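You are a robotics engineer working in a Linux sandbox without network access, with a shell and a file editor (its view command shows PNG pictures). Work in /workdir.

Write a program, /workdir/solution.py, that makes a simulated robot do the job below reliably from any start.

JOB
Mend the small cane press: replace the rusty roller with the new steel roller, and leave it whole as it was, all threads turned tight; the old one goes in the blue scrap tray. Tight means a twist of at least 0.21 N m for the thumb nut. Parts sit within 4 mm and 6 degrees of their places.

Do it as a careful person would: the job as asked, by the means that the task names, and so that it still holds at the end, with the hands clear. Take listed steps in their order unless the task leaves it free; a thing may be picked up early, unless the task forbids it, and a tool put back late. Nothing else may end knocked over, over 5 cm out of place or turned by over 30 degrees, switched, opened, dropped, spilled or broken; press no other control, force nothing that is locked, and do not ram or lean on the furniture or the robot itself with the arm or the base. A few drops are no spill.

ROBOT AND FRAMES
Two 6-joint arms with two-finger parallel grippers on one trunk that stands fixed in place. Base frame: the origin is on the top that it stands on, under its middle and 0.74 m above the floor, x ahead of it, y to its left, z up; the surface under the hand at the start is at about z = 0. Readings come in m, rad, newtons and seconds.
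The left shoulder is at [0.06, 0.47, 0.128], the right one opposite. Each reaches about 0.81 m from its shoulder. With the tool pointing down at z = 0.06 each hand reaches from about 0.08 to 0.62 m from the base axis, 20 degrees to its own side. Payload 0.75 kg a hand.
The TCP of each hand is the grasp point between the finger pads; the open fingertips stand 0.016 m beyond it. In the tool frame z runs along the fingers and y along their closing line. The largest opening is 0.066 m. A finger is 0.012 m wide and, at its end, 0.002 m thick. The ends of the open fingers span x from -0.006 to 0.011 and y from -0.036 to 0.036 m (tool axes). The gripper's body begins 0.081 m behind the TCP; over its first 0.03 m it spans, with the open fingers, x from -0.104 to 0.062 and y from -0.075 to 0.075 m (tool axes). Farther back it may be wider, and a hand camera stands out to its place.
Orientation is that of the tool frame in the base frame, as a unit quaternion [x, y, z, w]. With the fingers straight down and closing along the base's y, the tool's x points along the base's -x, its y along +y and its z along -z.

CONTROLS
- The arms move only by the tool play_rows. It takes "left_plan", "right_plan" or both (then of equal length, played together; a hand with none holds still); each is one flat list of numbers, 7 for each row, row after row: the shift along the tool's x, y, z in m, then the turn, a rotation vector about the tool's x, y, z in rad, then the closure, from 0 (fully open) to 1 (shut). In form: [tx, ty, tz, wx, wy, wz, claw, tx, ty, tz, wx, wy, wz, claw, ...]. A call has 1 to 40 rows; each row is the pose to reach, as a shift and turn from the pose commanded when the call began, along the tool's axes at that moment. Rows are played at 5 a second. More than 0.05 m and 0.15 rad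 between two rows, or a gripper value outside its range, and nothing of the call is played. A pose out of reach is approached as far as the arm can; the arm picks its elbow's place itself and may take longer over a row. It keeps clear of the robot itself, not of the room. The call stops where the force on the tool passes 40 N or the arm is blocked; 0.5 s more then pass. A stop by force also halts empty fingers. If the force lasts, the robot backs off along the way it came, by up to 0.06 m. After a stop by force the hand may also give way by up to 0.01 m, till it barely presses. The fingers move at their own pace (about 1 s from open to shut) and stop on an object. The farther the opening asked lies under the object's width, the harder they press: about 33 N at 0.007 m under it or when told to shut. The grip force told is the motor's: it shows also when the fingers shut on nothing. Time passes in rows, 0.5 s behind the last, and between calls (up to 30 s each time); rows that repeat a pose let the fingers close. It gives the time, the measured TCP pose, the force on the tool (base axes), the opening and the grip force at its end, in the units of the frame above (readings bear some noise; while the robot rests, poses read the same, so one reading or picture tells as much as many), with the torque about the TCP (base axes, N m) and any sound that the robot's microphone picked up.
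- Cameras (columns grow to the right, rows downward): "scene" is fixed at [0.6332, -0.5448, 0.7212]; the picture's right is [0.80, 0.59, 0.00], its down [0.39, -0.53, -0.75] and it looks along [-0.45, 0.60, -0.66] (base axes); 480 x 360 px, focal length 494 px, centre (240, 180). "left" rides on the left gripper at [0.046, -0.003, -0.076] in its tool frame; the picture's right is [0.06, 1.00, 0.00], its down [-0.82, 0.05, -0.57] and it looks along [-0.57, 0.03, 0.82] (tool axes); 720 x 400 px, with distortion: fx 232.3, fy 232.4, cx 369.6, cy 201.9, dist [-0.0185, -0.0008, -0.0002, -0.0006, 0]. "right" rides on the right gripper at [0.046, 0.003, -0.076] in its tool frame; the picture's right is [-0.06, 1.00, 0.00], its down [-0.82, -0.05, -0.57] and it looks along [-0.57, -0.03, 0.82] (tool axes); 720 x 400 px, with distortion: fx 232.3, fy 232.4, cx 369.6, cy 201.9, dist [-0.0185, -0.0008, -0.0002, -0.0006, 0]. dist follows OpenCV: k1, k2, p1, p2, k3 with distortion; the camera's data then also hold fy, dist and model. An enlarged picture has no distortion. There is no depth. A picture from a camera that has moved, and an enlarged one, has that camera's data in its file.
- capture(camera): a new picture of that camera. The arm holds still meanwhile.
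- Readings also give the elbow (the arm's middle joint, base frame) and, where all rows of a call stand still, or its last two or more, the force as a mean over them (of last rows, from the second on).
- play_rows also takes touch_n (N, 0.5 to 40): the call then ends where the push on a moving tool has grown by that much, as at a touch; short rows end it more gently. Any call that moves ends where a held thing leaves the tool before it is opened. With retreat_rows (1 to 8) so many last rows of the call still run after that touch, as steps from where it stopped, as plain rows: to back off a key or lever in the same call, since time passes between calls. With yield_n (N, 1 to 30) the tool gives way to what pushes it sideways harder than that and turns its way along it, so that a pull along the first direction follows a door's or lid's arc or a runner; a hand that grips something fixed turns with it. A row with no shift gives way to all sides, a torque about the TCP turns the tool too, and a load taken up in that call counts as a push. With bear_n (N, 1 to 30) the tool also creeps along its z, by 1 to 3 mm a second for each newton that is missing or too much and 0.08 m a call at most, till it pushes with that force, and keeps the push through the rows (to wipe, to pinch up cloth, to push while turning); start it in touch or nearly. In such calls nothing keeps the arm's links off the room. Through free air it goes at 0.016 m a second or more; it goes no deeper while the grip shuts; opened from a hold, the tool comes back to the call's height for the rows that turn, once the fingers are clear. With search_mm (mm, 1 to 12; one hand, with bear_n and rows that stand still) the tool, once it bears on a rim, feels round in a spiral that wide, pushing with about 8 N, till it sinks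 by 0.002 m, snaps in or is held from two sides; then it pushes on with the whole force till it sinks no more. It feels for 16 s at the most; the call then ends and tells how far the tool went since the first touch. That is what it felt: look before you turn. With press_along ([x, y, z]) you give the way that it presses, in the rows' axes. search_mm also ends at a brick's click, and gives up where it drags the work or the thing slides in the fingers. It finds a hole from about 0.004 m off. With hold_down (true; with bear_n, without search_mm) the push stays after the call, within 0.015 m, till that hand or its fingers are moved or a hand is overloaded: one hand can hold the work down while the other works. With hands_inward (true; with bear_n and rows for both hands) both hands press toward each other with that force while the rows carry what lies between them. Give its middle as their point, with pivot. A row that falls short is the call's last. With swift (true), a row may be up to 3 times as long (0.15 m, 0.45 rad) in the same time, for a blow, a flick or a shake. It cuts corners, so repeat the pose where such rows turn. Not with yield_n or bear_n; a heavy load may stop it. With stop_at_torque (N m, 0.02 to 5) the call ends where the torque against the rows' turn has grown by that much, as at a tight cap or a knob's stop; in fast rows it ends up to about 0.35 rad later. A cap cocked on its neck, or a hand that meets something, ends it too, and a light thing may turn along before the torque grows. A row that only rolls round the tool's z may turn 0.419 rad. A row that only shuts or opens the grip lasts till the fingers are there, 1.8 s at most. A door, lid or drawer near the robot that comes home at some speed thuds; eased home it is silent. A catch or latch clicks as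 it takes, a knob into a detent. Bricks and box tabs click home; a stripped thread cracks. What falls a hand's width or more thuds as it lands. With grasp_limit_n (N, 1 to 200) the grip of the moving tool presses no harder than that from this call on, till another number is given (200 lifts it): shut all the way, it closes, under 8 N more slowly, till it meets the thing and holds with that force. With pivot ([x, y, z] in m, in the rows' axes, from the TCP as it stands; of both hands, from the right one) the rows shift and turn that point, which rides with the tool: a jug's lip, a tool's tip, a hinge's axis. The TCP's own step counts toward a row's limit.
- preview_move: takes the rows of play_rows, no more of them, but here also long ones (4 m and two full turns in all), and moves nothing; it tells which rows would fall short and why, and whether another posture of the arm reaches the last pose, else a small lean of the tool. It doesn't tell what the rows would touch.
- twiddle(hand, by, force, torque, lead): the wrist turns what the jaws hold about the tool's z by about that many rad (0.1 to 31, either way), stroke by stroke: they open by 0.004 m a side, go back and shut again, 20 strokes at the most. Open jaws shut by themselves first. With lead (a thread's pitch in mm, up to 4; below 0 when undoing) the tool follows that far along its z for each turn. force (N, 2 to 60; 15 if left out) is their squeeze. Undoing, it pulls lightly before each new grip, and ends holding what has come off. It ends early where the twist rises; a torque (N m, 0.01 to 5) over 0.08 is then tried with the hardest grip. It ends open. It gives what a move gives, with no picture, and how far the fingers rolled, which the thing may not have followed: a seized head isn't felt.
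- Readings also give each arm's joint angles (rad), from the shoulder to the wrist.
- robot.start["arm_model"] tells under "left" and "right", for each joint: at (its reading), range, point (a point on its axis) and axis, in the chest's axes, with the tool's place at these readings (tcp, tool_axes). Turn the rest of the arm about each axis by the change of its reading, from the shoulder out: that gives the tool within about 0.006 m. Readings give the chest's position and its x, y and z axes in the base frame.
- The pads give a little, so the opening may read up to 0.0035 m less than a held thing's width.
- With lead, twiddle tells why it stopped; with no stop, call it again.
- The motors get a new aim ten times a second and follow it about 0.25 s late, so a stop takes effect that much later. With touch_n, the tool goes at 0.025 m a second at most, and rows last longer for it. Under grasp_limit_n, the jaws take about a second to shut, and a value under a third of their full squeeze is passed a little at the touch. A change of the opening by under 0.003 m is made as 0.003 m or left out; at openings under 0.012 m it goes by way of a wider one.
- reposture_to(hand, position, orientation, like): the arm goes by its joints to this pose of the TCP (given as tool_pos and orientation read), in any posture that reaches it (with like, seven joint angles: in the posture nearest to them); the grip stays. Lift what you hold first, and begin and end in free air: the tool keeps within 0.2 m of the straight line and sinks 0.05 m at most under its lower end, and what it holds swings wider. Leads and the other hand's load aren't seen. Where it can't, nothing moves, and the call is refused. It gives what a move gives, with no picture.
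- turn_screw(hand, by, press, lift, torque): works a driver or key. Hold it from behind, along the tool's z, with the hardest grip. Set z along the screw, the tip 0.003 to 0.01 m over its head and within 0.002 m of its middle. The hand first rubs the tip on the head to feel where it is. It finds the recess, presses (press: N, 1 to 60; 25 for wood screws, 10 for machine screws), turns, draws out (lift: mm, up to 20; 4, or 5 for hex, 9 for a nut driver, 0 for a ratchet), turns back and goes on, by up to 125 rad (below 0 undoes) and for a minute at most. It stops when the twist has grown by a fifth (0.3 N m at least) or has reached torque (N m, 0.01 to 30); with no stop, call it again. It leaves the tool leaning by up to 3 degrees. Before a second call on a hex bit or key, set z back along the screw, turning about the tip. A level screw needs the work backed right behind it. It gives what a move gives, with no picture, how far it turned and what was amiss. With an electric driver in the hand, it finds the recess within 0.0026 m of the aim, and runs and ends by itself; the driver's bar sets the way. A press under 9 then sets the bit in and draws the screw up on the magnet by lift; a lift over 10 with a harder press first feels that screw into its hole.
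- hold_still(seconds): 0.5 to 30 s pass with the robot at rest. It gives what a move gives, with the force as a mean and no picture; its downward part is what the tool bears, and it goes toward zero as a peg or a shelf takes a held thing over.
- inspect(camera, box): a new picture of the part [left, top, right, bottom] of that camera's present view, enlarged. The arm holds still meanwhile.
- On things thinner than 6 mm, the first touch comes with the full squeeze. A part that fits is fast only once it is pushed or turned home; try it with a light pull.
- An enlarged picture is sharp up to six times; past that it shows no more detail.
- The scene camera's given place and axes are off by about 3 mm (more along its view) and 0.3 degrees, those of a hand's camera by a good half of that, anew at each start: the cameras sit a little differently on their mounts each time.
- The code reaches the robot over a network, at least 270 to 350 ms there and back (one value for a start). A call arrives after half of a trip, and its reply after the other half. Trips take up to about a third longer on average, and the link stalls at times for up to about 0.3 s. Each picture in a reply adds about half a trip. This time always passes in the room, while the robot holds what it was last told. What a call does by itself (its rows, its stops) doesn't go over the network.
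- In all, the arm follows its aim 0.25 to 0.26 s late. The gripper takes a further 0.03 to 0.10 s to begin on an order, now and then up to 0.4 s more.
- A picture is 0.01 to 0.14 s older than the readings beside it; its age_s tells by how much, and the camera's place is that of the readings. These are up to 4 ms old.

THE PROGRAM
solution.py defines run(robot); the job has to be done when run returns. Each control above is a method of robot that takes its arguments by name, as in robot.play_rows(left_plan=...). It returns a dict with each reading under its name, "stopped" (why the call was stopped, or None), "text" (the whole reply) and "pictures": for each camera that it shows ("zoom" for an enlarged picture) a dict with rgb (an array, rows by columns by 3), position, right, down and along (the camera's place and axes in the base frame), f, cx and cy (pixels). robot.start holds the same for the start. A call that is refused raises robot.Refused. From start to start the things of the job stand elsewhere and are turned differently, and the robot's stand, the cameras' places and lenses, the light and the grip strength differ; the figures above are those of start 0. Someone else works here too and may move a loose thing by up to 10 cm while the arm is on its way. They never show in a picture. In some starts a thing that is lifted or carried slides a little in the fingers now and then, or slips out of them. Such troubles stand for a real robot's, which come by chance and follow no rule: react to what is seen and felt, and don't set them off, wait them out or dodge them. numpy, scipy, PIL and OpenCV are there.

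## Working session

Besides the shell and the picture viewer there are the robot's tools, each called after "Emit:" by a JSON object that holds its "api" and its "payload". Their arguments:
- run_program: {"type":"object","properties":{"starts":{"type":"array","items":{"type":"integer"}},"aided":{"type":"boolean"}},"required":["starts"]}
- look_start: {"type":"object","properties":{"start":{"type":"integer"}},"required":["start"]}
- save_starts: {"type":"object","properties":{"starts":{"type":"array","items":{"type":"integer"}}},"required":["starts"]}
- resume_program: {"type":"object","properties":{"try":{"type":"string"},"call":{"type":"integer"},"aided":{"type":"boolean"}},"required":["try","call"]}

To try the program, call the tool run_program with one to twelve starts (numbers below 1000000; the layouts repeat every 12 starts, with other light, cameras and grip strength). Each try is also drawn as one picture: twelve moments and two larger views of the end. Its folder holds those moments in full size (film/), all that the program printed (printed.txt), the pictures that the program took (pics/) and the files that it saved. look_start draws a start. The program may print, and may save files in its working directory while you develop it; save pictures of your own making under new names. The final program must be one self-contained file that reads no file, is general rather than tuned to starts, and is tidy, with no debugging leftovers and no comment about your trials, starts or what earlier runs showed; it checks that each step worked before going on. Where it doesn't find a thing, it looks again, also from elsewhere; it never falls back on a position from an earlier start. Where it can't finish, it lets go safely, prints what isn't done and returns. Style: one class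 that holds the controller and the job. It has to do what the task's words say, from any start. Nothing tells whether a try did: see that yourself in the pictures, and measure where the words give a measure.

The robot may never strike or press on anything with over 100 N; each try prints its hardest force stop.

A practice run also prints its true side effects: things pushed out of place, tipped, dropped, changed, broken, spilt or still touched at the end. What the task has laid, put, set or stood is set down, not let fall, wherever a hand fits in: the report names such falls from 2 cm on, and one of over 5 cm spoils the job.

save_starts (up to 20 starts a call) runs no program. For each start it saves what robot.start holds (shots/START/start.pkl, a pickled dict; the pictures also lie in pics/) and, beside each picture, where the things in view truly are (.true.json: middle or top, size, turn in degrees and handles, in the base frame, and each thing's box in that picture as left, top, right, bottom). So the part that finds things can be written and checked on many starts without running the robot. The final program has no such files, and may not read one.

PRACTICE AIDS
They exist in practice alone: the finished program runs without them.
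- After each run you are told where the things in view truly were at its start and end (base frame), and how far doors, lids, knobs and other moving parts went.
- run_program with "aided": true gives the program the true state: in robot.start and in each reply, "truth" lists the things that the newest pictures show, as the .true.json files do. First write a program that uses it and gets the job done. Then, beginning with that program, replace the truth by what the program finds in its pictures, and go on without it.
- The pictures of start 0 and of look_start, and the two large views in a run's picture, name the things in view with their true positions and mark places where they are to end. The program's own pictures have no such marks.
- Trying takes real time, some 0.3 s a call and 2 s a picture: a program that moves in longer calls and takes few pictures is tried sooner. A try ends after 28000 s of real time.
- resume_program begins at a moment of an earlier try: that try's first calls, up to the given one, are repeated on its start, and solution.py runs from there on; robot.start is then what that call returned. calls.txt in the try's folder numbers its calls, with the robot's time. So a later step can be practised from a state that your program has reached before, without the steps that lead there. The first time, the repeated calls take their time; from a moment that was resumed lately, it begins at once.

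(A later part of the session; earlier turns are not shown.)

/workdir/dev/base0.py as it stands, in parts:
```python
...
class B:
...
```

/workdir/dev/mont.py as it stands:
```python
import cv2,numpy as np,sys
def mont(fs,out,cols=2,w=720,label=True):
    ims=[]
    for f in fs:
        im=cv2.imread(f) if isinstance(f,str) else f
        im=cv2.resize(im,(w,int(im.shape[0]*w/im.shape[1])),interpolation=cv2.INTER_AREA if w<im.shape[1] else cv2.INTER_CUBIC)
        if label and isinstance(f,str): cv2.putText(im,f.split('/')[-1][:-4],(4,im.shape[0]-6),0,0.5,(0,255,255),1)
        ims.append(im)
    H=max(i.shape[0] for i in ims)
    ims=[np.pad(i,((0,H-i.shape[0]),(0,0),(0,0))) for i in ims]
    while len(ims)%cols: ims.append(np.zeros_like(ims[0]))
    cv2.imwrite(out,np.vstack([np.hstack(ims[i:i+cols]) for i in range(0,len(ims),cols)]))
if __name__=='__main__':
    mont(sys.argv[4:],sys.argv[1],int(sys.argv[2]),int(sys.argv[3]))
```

View /workdir/pics/m.png

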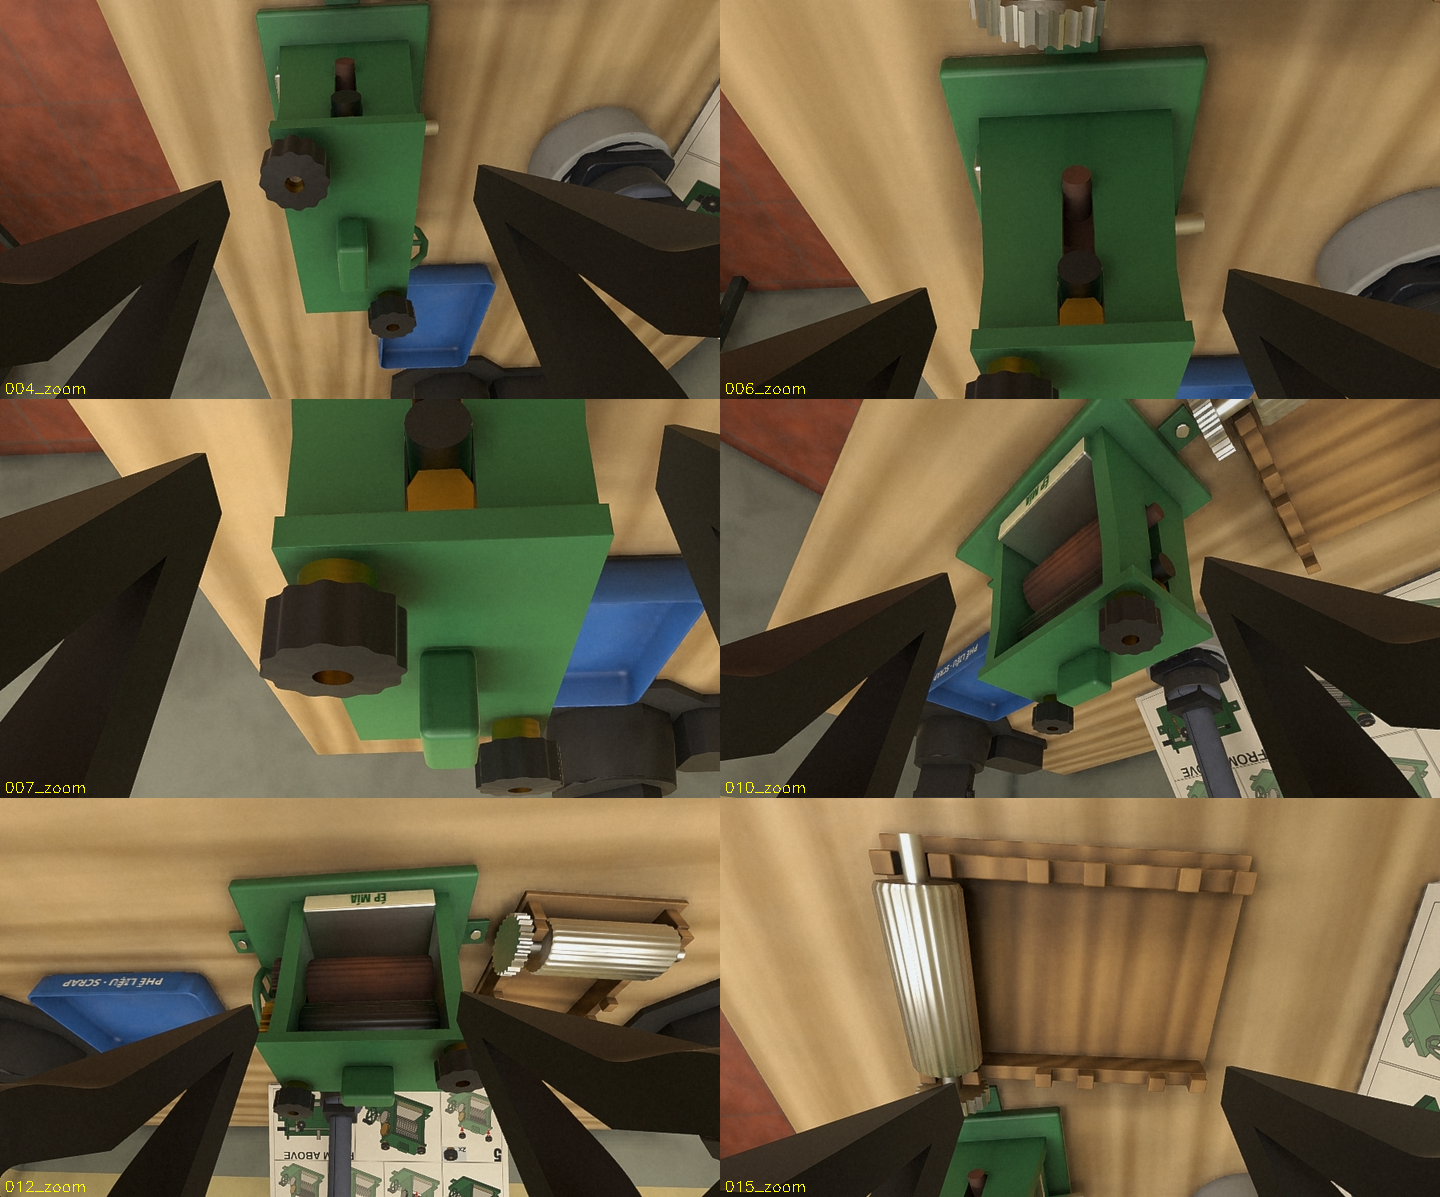

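View /workdir/pics/m2.png

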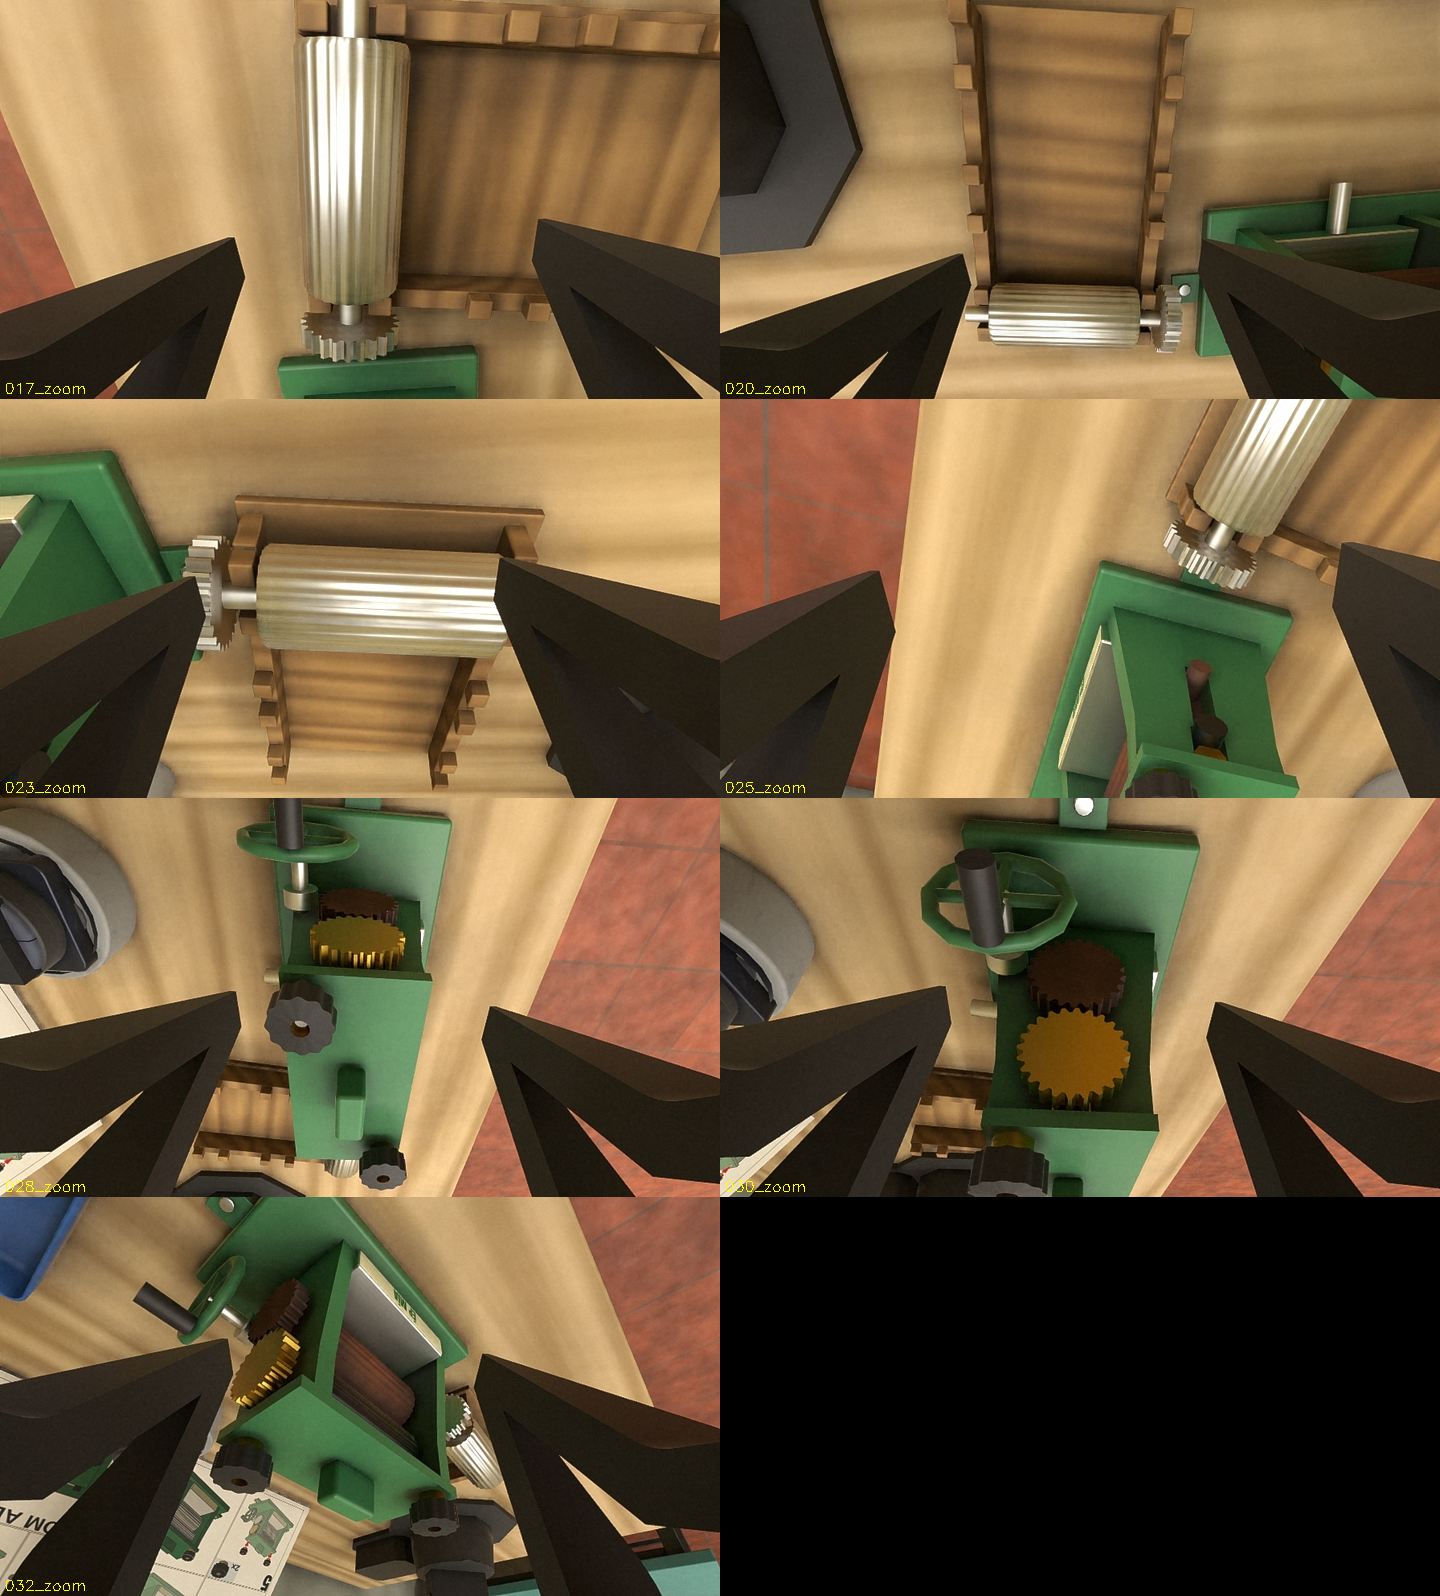

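```bash
cd /workdir; cat > dev/ba0.py <<'EOF'
import numpy as np, json
from scipy.optimize import least_squares
from scipy.spatial.transform import Rotation as Rot
np.set_printoptions(precision=4,suppress=True,linewidth=150)
P0=dict(zb=.142,bx=.05,by0=-.09,by1=.12,bz=.012,cy=.064,cw=.04,ya=-.1,yb=.13,zt=.005,jy=-.072,gy=.078,ty=-.064,tz=.124,tw=.005)
def pts(p):
    d={}
    for a,sx in (('+',1),('-',-1)):
        for b,sy in (('+',1),('-',-1)):
            d['BT'+a+b]=[.036*sx,.072*sy,.15]; d['BB'+a+b]=[.036*sx,.072*sy,p['zb']]
            d['base'+a+b]=[p['bx']*sx,p['by1'] if sy>0 else p['by0'],p['bz']]
            d['cb'+a+b]=[p['cw']*sx,p['cy']*sy,p['bz']]
        d['t'+a]=[p['tw']*sx,p['ty'],p['tz']]
    d['nA']=[.024,-.058,.174]; d['nB']=[-.024,.058,.174]
    d['boltA']=[0,p['ya'],p['zt']]; d['boltB']=[0,p['yb'],p['zt']]
    d['j0']=[0,p['jy'],.066]; d['j1']=[0,p['jy'],.116]; d['g1']=[0,p['gy'],.116]
    return d
obs={'004':{'BT--':(424,124),'BB--':(423,116),'BT++':(305,312),'nA':(294,184),'nB':(393,327),'base+-':(257,11),'base--':(429,4),'cb+-':(280,46),'cb--':(409,41)},
'006':{'base+-':(221,64),'base--':(487,53),'cb+-':(259,118),'cb--':(452,109),'BB+-':(251,330),'BB--':(472,321),'BT+-':(254,348),'BT--':(475,341),'j0':(357,180),'j1':(360,269),'t+':(347,297),'t-':(375,297)},
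'007':{'BB+-':(275,118),'BB--':(609,105),'BT+-':(272,150),'BT--':(613,136),'BT++':(356,340),'nA':(333,278),'nB':(520,390),'j1':(438,25),'t+':(417,71),'t-':(467,70)},
'010':{'BT++':(261,281),'BT+-':(413,179),'BT--':(491,244),'nA':(410,241),'nB':(332,330),'base++':(237,155),'base--':(491,96),'cb+-':(383,28),'boltA':(462,32)},
'012':{'base++':(230,88),'base+-':(478,70),'boltB':(241,146),'boltA':(475,136),'BT++':(260,247),'BT-+':(271,286),'nB':(292,313),'nA':(461,289)},
'028':{'BT-+':(280,174),'BT++':(431,183),'BT+-':(405,362),'BT--':(298,360),'nB':(301,230),'nA':(383,381),'base++':(452,22),'cb++':(420,105)},
'030':{'base++':(479,43),'base-+':(243,28),'BB-+':(263,310),'BB++':(437,316),'BT++':(439,333),'cb++':(434,136),'boltB':(364,7),'g1':(353,259)},
'032':{'BT-+':(219,241),'BT+-':(457,296),'nB':(241,285),'nA':(435,332),'base-+':(197,78),'base+-':(467,154),'boltB':(227,8),'cb++':(343,42)}}
O=np.array([.22,-.05,0])
cams={k:json.load(open(f'runs/005_start9/pics/{k}_zoom.json')) for k in obs}
keys=list(P0)
def res(x,pr=False):
    d=pts(dict(zip(keys,x))); out=[]
    for i,(k,o) in enumerate(obs.items()):
        c=cams[k]; e=x[len(keys)+6*i:][:6]
        R=Rot.from_rotvec(e[3:]).as_matrix()@np.array([c['right'],c['down'],c['along']]).T; t=np.array(c['position'])-O+e[:3]
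        rr=[]
        for n,uv in o.items():
            q=R.T@(np.array(d[n])-t); rr+=[c['f']*q[0]/q[2]+c['cx']-uv[0]-.5,c['f']*q[1]/q[2]+c['cy']-uv[1]-.5]
        if pr: print(k,e[:3]*1000,np.degrees(e[3:]),'rms',np.std(rr).round(2),np.abs(rr).max().round(1))
        out+=rr
    return np.array(out)
r=least_squares(res,np.r_[[P0[k] for k in keys],np.zeros(6*len(obs))],loss='soft_l1',x_scale=.01)
print({k:round(v*1000,1) for k,v in zip(keys,r.x)}); res(r.x,True)
print(cams['004'])
EOF
python3 dev/ba0.py
```

```text
{'zb': np.float64(142.2), 'bx': np.float64(60.6), 'by0': np.float64(-86.2), 'by1': np.float64(117.3), 'bz': np.float64(3.4), 'cy': np.float64(61.9), 'cw': np.float64(47.8), 'ya': np.float64(-99.5), 'yb': np.float64(130.0), 'zt': np.float64(1.3), 'jy': np.float64(-70.0), 'gy': np.float64(74.8), 'ty': np.float64(-90.6), 'tz': np.float64(145.7), 'tw': np.float64(4.4)}
004 [-0.8423 -2.6574  3.644 ] [ 1.7613 -0.0914  1.8124] rms 0.79 2.0
006 [0.581  0.2045 4.3537] [ 0.6743 -0.7561  1.1466] rms 1.08 3.5
007 [ 1.5582 -1.3224  0.9904] [ 2.0922 -0.372   1.3218] rms 1.12 3.1
010 [ 3.6992 -2.1247  5.7351] [ 2.0455 -1.2186  1.0955] rms 1.87 5.1
012 [8.0379 3.5913 3.1296] [2.802  0.5189 1.7195] rms 4.28 15.3
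028 [ 0.4159 -2.3281  4.6637] [ 1.2753 -0.505   0.0757] rms 1.99 7.8
030 [ 0.1555 -2.9605  5.7048] [ 2.6303 -0.6189  0.0991] rms 0.39 0.7
032 [-0.3399 -2.6149  7.8367] [ 1.2299 -2.1217  0.0754] rms 1.79 3.6
{'position': [0.2197, -0.2056, 0.3125], 'right': [-0.9975, 0.068, 0.0165], 'down': [0.0603, 0.717, 0.6945], 'along': [0.0354, 0.6939, -0.7193], 'f': 384.2, 'cx': 348.7, 'cy': 254.6, 'age_s': 0.026}
```

```bash
cd /workdir; cat > dev/vis0.py <<'EOF'
import numpy as np, cv2, json
from types import SimpleNamespace as NS
from scipy.spatial import ConvexHull
from scipy.spatial.transform import Rotation as Rot
np.set_printoptions(precision=4,suppress=True,linewidth=170)
def frame(p=(0,0,0),R=None):
    T=np.eye(4); T[:3,3]=p
    if R is not None: T[:3,:3]=R
    return T
def inv(T): return frame(-T[:3,:3].T@T[:3,3],T[:3,:3].T)
def apply(T,P): return np.asarray(P)@T[:3,:3].T+T[:3,3]
def twist(x): return frame(x[:3],Rot.from_rotvec(x[3:]).as_matrix())
def untwist(T): return np.r_[T[:3,3],Rot.from_matrix(T[:3,:3]).as_rotvec()]
def box(x0,x1,y0,y1,z0,z1,r=0):
    if not r: return np.array([(x,y,z) for x in (x0,x1) for y in (y0,y1) for z in (z0,z1)],float)
    out=[]
    for x,sx in ((x0+r,-1),(x1-r,1)):
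        for y,sy in ((y0+r,-1),(y1-r,1)):
            for z,sz in ((z0+r,-1),(z1-r,1)):
                for d in ((1,.414,.414),(.414,1,.414),(.414,.414,1)): out.append((x+sx*r*d[0],y+sy*r*d[1],z+sz*r*d[2]))
    return np.array(out)
def rod(axis,c,r,a0,a1,n=20,r1=None):
    t=np.arange(n)*2*np.pi/n; out=[]
    for a,rr in ((a0,r),(a1,r if r1 is None else r1)):
        rr=rr*2/(1+np.cos(np.pi/n))
        out.append(np.insert(np.c_[c[0]+rr*np.cos(t),c[1]+rr*np.sin(t)],axis,a,1))
    return np.vstack(out)
def slab(xz,y0,y1): return np.array([(x,y,z) for x,z in xz for y in (y0,y1)],float)
def body(solids,topo=None):
    """solids: (points in mm, paint, weight)"""
    planes=[];starts=[];E=[];N=[];own=[];verts=[];off=0
    for k,(P,paint,w) in enumerate(solids):
        P=np.asarray(P)/1000; h=ConvexHull(P); eq=h.equations
        _,u=np.unique(np.round(eq,5)+0.,axis=0,return_index=True)
        starts.append(sum(map(len,planes))); planes.append(eq[u])
        for i,(tri,nb) in enumerate(zip(h.simplices,h.neighbors)):
            for c,j in enumerate(nb):
                if j>i and eq[i,:3]@eq[j,:3]<.9999:
                    E.append(np.delete(tri,c)+off); N.append((eq[i,:3],eq[j,:3])); own.append(k)
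        verts.append(P); off+=len(P)
    N=np.array(N)
    return NS(planes=np.vstack(planes),starts=np.array(starts),edges=np.array(E),verts=np.vstack(verts),normals=N,own=np.array(own),
      sharp=(N[:,0]*N[:,1]).sum(1)<.66,paint=np.array([s[1] for s in solids]),weight=np.array([s[2] for s in solids],float))
def cast(scene,rays):
    """scene: (body, pose in camera); rays with z=1. depth, paint, normal"""
    depth=np.full(len(rays),9.); paint=np.full(len(rays),-1); normal=np.zeros((len(rays),3))
    for b,T in scene:
        n=b.planes[:,:3]@T[:3,:3].T; d=b.planes[:,3]-n@T[:3,3]
        den=(rays@n.T).astype(np.float32); den[den==0]=1e-9; t=-d.astype(np.float32)/den
        tin=np.where(den<0,t,-9); enter=np.maximum.reduceat(tin,b.starts,1); leave=np.minimum.reduceat(np.where(den>0,t,9),b.starts,1)
        enter[(enter>leave)|(enter<0)]=9
        k=enter.argmin(1); e=enter[np.arange(len(k)),k]; m=e<depth
        depth[m]=e[m]; paint[m]=b.paint[k[m]]; normal[m]=n[np.abs(tin[m]-e[m,None]).argmin(1)]
    return depth,paint,normal
def project(v,P): return P[...,:2]/P[...,2:]*v.f+v.c
def rays(v,uv): return np.concatenate([(uv-v.c)/v.f,np.ones(uv.shape[:-1]+(1,))],-1)
def outline(v,b,T,scene,spacing=5,gap=2.):
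    V=apply(T,b.verts); A,B=V[b.edges[:,0]],V[b.edges[:,1]]
    front=np.einsum('efk,ek->ef',b.normals@T[:3,:3].T,A)<0
    m=np.flatnonzero(((front[:,0]!=front[:,1])|(b.sharp&front.any(1)))&(b.weight[b.own]>0)&(A[:,2]>.01)&(B[:,2]>.01))
    d=project(v,B[m])-project(v,A[m]); L=np.hypot(*d.T)+1e-9
    cum=np.cumsum(np.minimum(L,1500)); s=np.arange(spacing/2,cum[-1],spacing); i=np.searchsorted(cum,s); fr=1-(cum[i]-s)/np.minimum(L,1500)[i]
    e=m[i]; P=A[e]+(B[e]-A[e])*fr[:,None]; uv=project(v,P); n=np.c_[-d[i,1],d[i,0]]/L[i,None]
    ok=(uv>4).all(1)&(uv<np.array(v.size)-5).all(1)
    e,P,uv,n,fr=e[ok],P[ok],uv[ok],n[ok],fr[ok]
    z,pa,no=[a.reshape((3,len(e))+a.shape[1:]) for a in cast(scene,rays(v,np.vstack([uv,uv-gap*n,uv+gap*n])))]
    slack=.0007+P[:,2]*gap*4/v.f
    real=(pa[1]!=pa[2])|((no[1]*no[2]).sum(1)<.8)|(np.abs(z[1]-z[2])>3*slack)
    ok=real&(z[0]>P[:,2]-.0007)&(np.minimum(z[1],z[2])>P[:,2]-slack)
    return NS(P=P[ok],uv=uv[ok],n=n[ok],paint=pa[1:,ok].T,w=b.weight[b.own[e[ok]]],e=e[ok],fr=fr[ok],own=b.own[e[ok]])
def profiles(img,o,L,half=2):
    t=np.arange(-L,L+1); tang=np.c_[o.n[:,1],-o.n[:,0]]; out=0
    for s in range(-half,half+1):
        q=(o.uv[:,None]+t[None,:,None]*o.n[:,None]+s*tang[:,None]).astype(np.float32)
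        out=out+cv2.remap(img,q[...,0],q[...,1],cv2.INTER_LINEAR,borderMode=cv2.BORDER_REPLICATE)
    return out/(2*half+1)
def load(path):
    c=json.load(open(path.replace('.png','.json'))); rgb=cv2.imread(path)[...,::-1].copy()
    v=NS(f=c['f'],c=np.array([c['cx'],c['cy']])-.5,size=rgb.shape[1::-1],rgb=rgb,T=frame(c['position'],Rot.from_matrix(np.array([c['right'],c['down'],c['along']]).T).as_matrix()),name=path)
    if 'dist' in c:
        K=np.array([[c['f'],0,v.c[0]],[0,c['fy'],v.c[1]],[0,0,1]]); K2=K.copy(); K2[1,1]=c['f']
        v.rgb=cv2.undistort(rgb,K,np.array(c['dist']),None,K2)
    v.img=np.sqrt(cv2.GaussianBlur(v.rgb.astype(np.float32),(0,0),.6)/255+.01)
    return v
def nearest(v,o,L):
    p=profiles(v.img,o,L+2); g=np.linalg.norm(p[:,2:]-p[:,:-2],axis=2)
    t=np.arange(-L,L+1); c=g[:,1:-1]; peak=(c>=g[:,:-2])&(c>g[:,2:])
    sc=peak*np.minimum(c,.15)**.7*np.exp(-.5*(t/(.6*L))**2); k=sc.argmax(1); i=np.arange(len(k))
    a,b_,c_=g[i,k],g[i,k+1],g[i,k+2]
    d=t[k]+.5*(a-c_)/np.minimum(a-2*b_+c_,-1e-6)
    w=np.clip((b_-.012)/.05,0,1)*(sc[i,k]>0)
    return np.where(w>0,d,0),w
def jac(v,o,T):
    """normal shift in px per twist in the body's own frame"""
    P=o.P; g=np.c_[o.n,-(o.n*P[:,:2]).sum(1)/P[:,2]]*v.f/P[:,2:]
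    g=g@T[:3,:3]; return np.c_[g,np.cross(apply(inv(T),P),g)]
def draw(v,outs,k=1,cols=((255,0,255),(0,255,255),(255,255,0),(255,0,0),(255,255,255))):
    im=cv2.resize(v.rgb,None,fx=k,fy=k,interpolation=cv2.INTER_CUBIC)[...,::-1].copy()
    for j,o in enumerate(outs):
        for u in o.uv: cv2.circle(im,tuple(np.round(((u+.5)*k-.5)*16).astype(int)),int(12*k**.5),cols[j%len(cols)],-1,cv2.LINE_AA,4)
    return im
EOF
cat > dev/geo0.py <<'EOF'
import sys; sys.path.insert(0,'dev')
from vis0 import *
from mont import mont
G,D,BR,ST,RU,WH,WD,BL=range(8)
P0=dict(zb=142,bx=56,by0=-84,by1=114,bz=10,br=2,cy=64,ci=52,cw=46,ct=34,kz=115,kw=35,ya=-99,yb=129,tw=10,tz=3,tl=10,jy=-71,r0=5.5,r1=7.5,g0=68,g1=78,gr=22.5,rb=21,ry=49,
 hx=7,hy=16,hr=2.5,nz=160,nr=14.7,hub=8.5,hole=4,s0=6,s1=8,panx=45,panz=28,pany=50,ty=63,tb=124,tc=4.5,br_=4.5,bh=5.5)
def model(p):
    p=NS(**p); S=[(box(-p.bx,p.bx,p.by0,p.by1,0,p.bz,p.br),G,1)]
    for s in (1,-1):
        y=(s*p.ci,s*p.cy)
        S.append((slab([(-p.cw,p.bz),(p.cw,p.bz),(p.cw+(p.kw-p.cw)*(60-p.bz)/(p.kz-p.bz),60),(-p.cw-(p.kw-p.cw)*(60-p.bz)/(p.kz-p.bz),60)],*y),G,1))
        for t in (1,-1):
            S.append((slab([(t*p.s0,60),(t*(p.cw+(p.kw-p.cw)*(60-p.bz)/(p.kz-p.bz)),60),(t*p.kw,p.kz),(t*p.s1,p.kz)],*y),G,1))
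            S.append((slab([(t*p.s1,p.kz),(t*p.kw,p.kz),(t*p.ct,p.zb),(t*p.s1,p.zb)],*y),G,1))
        S.append((slab([(-p.tc,p.tb),(p.tc,p.tb),(7.5,p.tb+6),(-7.5,p.tb+6),(7.5,p.zb),(-7.5,p.zb)],s*53,s*p.ty),BR,1))
        c=(-24*s,58*s)
        S+= [(rod(2,c,p.nr,p.nz,174),D,.3),(rod(2,c,p.hub,150,p.nz),BR,.5),(rod(2,c,p.hole,173,174.05),ST,1)]
    for yy,e in ((p.ya,p.by0),(p.yb,p.by1)):
        S+=[(box(-p.tw,p.tw,*sorted((e,yy+np.sign(yy)*p.tl)),0,p.tz),G,1),(rod(2,(0,yy),p.br_,p.tz,p.bh,12),ST,1)]
    S+=[(box(-36,36,-72,72,p.zb,150),G,1),(box(-p.hx,p.hx,-p.hy,p.hy,147,176,p.hr),G,1),(box(-p.panx,p.panx,-p.pany,p.pany,p.bz,p.panz),WH,1)]
    for z,r,pa,pg in ((66,p.r0,RU,RU),(116,p.r1,D,BR)):
        S+=[(rod(1,(0,z),r,p.jy,p.g0),pa,1),(rod(1,(0,z),p.rb,-p.ry,p.ry),pa,1),(rod(1,(0,z),p.gr,p.g0,p.g1),pg,.3)]
    return body(S)
if __name__=='__main__':
    init={'004':[-0.8,-2.6,3.6,1.76,-0.09,1.81],'006':[.58,.2,4.35,.67,-.76,1.15],'007':[1.56,-1.3,1,2.09,-.37,1.32],'010':[3.7,-2.1,5.7,2.05,-1.2,1.1],'012':[8,3.6,3.1,2.8,.5,1.7],'028':[.4,-2.3,4.7,1.27,-.5,.08],'030':[.15,-3,5.7,2.63,-.62,.1],'032':[-.3,-2.6,7.8,1.23,-2.12,.08]}
    b=model(P0); ims=[]
    for k,e in init.items():
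        v=load(f'runs/005_start9/pics/{k}_zoom.png'); e=np.array(e)
        C=frame(v.T[:3,3]+e[:3]/1000-[.22,-.05,0],Rot.from_rotvec(np.radians(e[3:])).as_matrix()@v.T[:3,:3]); T=inv(C)
        ims.append(draw(v,[outline(v,b,T,[(b,T)],4)]))
    mont(ims,'pics/m.png',2,720)
EOF
python3 dev/geo0.py
```

```text
(no output)
```

View /workdir/pics/m.png

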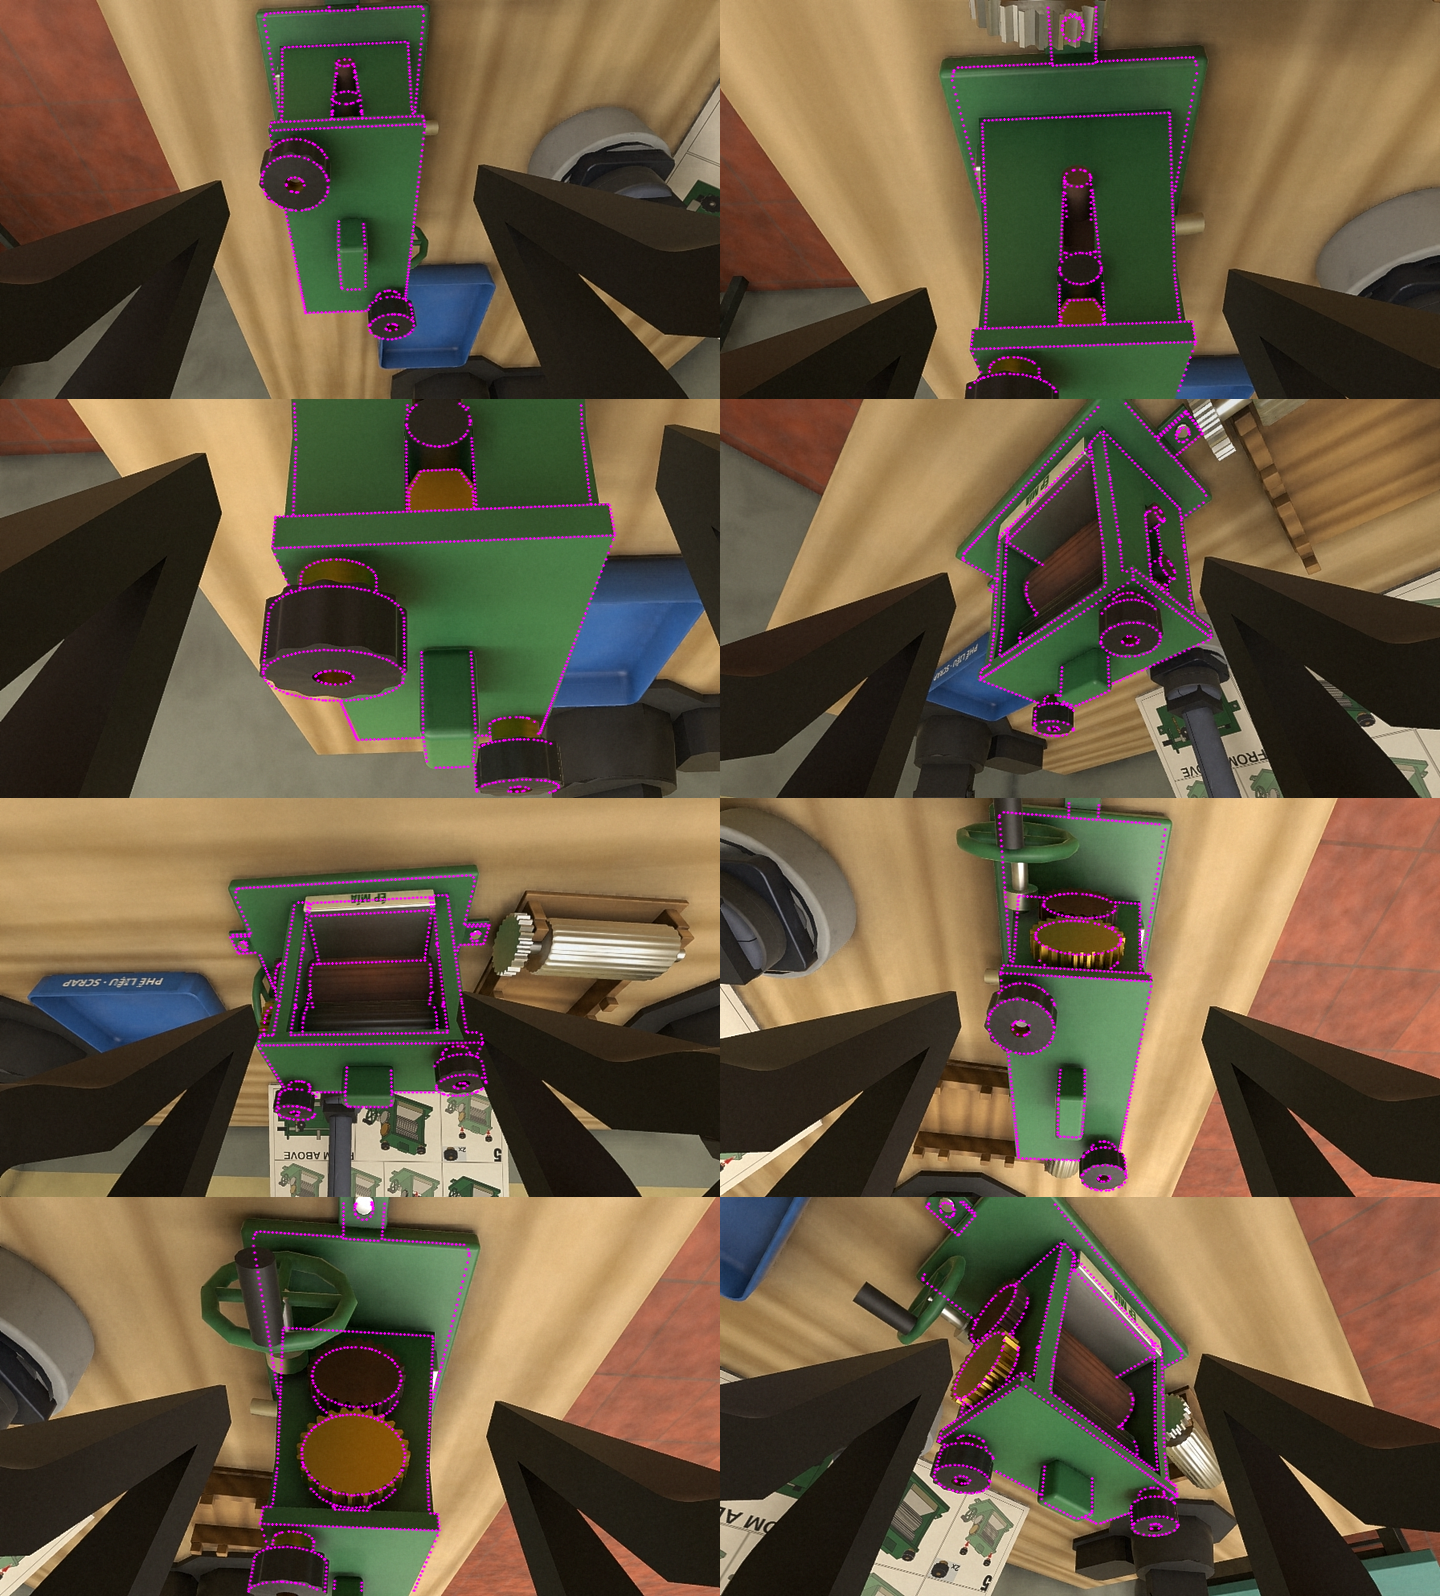

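```bash
cd /workdir; cat > dev/fitgeo.py <<'EOF'
import sys; sys.path.insert(0,'dev')
from vis0 import *
from mont import mont
def mount(h):
    sg=-1 if h=='left' else 1
    R=np.array([[-0.0585*sg,0.9983,0],[-0.8205,-0.048*sg,-0.5696],[-0.5686,-0.0333*sg,0.8219]]).T
    return frame([0.0462,0.003*sg,-0.076],Rot.from_matrix(R).as_matrix())
def finger_occ(gap=66):
    S=[]
    for s in (1,-1):
        g=gap/2-1.5
        S.append((np.array([(x,s*(g+y),z) for z,xs,ys in ((18,(-7,8),(0,6)),(-65,(-20,24),(0,50))) for x in xs for y in ys]),9,0))
    return body(S)
def fit(model,P0,free,views,Ls=(8,6,4,3,3,2),fixT=False,verbose=True):
    """views: list of NS(v,T,occ,opt)"""
    P=dict(P0); nf=len(free)
    for L in Ls:
        cache={}
        rows=[];res=[];W=[];outs=[]
        for i,w in enumerate(views):
            key=str(w.opt)
            if key not in cache:
                b=model(P,**w.opt); dV=[]
                V0=np.vstack([s[0] for s in model(P,raw=True,**w.opt)])
                for k in free:
                    Q=dict(P); Q[k]+=.01; dV.append((np.vstack([s[0] for s in model(Q,raw=True,**w.opt)])-V0)/.01)
                cache[key]=b,np.array(dV)
            b,dV=cache[key]
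            o=outline(w.v,b,w.T,[(b,w.T)]+w.occ,3); d,c=nearest(w.v,o,L); J=jac(w.v,o,w.T); outs.append(o)
            A=np.zeros((len(d),nf+6*len(views)))
            if nf:
                dP=dV[:,b.edges[o.e,0]]*(1-o.fr)[:,None]+dV[:,b.edges[o.e,1]]*o.fr[:,None]
                A[:,:nf]=np.einsum('kni,ni->nk',dP,J[:,:3])/1000
            A[:,nf+6*i:nf+6*i+6]=J*[1e-3,1e-3,1e-3,.0175,.0175,.0175]
            rows.append(A);res.append(d);W.append(c*o.w); w.d=d;w.c=c;w.o=o
        A=np.vstack(rows);r=np.concatenate(res);W=np.concatenate(W); x=np.zeros(A.shape[1])
        for it in range(6):
            e=r-A@x; w_=W/(1+(e/max(.5,L/4))**2)**2 if it else W
            H=A.T@(A*w_[:,None])+np.eye(len(x))*3; x=np.linalg.solve(H,A.T@(w_*r))
        for k,dx in zip(free,x): P[k]+=dx
        for i,w in enumerate(views): w.T=w.T@twist(x[nf+6*i:][:6]*[1e-3,1e-3,1e-3,.0175,.0175,.0175])
    if verbose:
        sd=np.sqrt(np.diag(np.linalg.inv(H)))
        print(', '.join(f'{k}={P[k]:.1f}'+('?' if s>.3 else '') for k,s in zip(free,sd)))
        print('med res',[round(float(np.median(np.abs(w.d[w.c>.3]))),2) for w in views])
    return P
EOF
python3 - <<'EOF'
import re
s=open('/workdir/dev/geo0.py').read()
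s=s.replace('def model(p):','def model(p,raw=False):').replace('    return body(S)','    return S if raw else body(S)')
s=s[:s.index("if __name__")]
s=s.replace('bx=56,by0=-84,by1=114','bx=59,by0=-86,by1=117').replace('kz=115,kw=35','kz=115,kw=35.5').replace('panx=45','panx=48')
s=s.replace("(box(-p.panx,p.panx,-p.pany,p.pany,p.bz,p.panz),WH,1)]","(box(p.panx-2,p.panx,-p.pany,p.pany,p.pan0,p.panz),WH,1),(box(-p.panx,p.panx-2,-p.pany,p.pany,p.bz,p.panz-.1),WH,0),(rod(1,(-34,55),30,94,104),G,0),(rod(1,(-34,55),9,60,100),ST,0),(rod(1,(-20,72),8,100,136),D,0)]").replace('panz=28','panz=28,pan0=12')
s+='''
if __name__=='__main__':
    from fitgeo import *
    import pickle
    init={'004':[-0.8,-2.6,3.6,1.76,-0.09,1.81],'006':[.58,.2,4.35,.67,-.76,1.15],'007':[1.56,-1.3,1,2.09,-.37,1.32],'010':[3.7,-2.1,5.7,2.05,-1.2,1.1],'012':[8,3.6,3.1,2.8,.5,1.7],'028':[.4,-2.3,4.7,1.27,-.5,.08],'030':[.15,-3,5.7,2.63,-.62,.1],'032':[-.3,-2.6,7.8,1.23,-2.12,.08]}
    views=[]
    for k,e in init.items():
        v=load(f'runs/005_start9/pics/{k}_zoom.png'); e=np.array(e)
        C=frame(v.T[:3,3]+e[:3]/1000-[.22,-.05,0],Rot.from_rotvec(np.radians(e[3:])).as_matrix()@v.T[:3,:3])
        views.append(NS(v=v,T=inv(C),occ=[(finger_occ(),inv(mount('right' if k<'020' else 'left')))],opt={}))
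    for st,O in ((10,[.17,-.05,0]),(0,[.22,0,0]),(7,[.17,0,0])):
        v=load(f'runs/003_start{st}/pics/001_zoom.png'); views.append(NS(v=v,T=inv(v.T)@frame(O),occ=[],opt={}))
    fit(model,P0,[],views,(8,6,4))
    P=fit(model,P0,[k for k in P0 if k not in('bz','tz')],views)
    P=fit(model,P,[k for k in P0 if k not in ('tz',)],views,(3,3,2,2))
    pickle.dump(P,open('dev/P_press.pkl','wb'))
    for w in views:
        E=inv(w.T)
    mont([draw(w.v,[w.o]) for w in [views[i] for i in (1,3,4,7,8,9)]],'pics/m.png',2,720)
'''
open('/workdir/dev/geo0.py','w').write(s)
EOF
time python3 dev/geo0.py
```

```text
med res [0.47, 0.56, 0.81, 0.71, 0.76, 0.46, 1.03, 0.92, 0.91, 0.59, 0.46]
zb=142.0, bx=60.4, by0=-86.0, by1=116.1, br=1.9, cy=64.3, ci=52.0, cw=46.6, ct=36.1, kz=113.7, kw=36.0, ya=-98.3, yb=127.8, tw=12.0, tl=9.4, jy=-70.7, r0=5.9, r1=7.9, g0=68.8, g1=78.5, gr=24.5, rb=22.3, ry=48.7, hx=7.7, hy=17.8, hr=2.7, nz=159.3, nr=15.3, hub=8.8, hole=4.1, s0=4.3, s1=8.3, panx=49.8, panz=35.1, pan0=12.9, pany=51.5, ty=64.1, tb=124.7, tc=5.4, br_=4.4, bh=5.9
med res [0.21, 0.23, 0.21, 0.19, 0.17, 0.19, 0.26, 0.2, 0.21, 0.25, 0.17]
zb=142.0, bx=59.9, by0=-85.2, by1=115.3, bz=12.6, br=2.0, cy=64.2, ci=51.9, cw=46.2, ct=36.1, kz=113.5, kw=36.0, ya=-97.5, yb=127.6, tw=12.0, tl=9.8, jy=-70.5, r0=6.0, r1=7.9, g0=68.8, g1=78.2, gr=24.5, rb=22.1, ry=49.1, hx=7.7, hy=17.8, hr=2.9, nz=159.3, nr=15.3, hub=8.7, hole=4.2, s0=3.9, s1=8.3, panx=49.6, panz=35.4, pan0=13.4, pany=51.4, ty=64.1, tb=124.8, tc=5.4, br_=4.5, bh=6.5
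med res [0.19, 0.18, 0.19, 0.15, 0.15, 0.18, 0.21, 0.18, 0.19, 0.18, 0.15]
real	0m11.318s
user	0m19.915s
sys	0m1.810s
```

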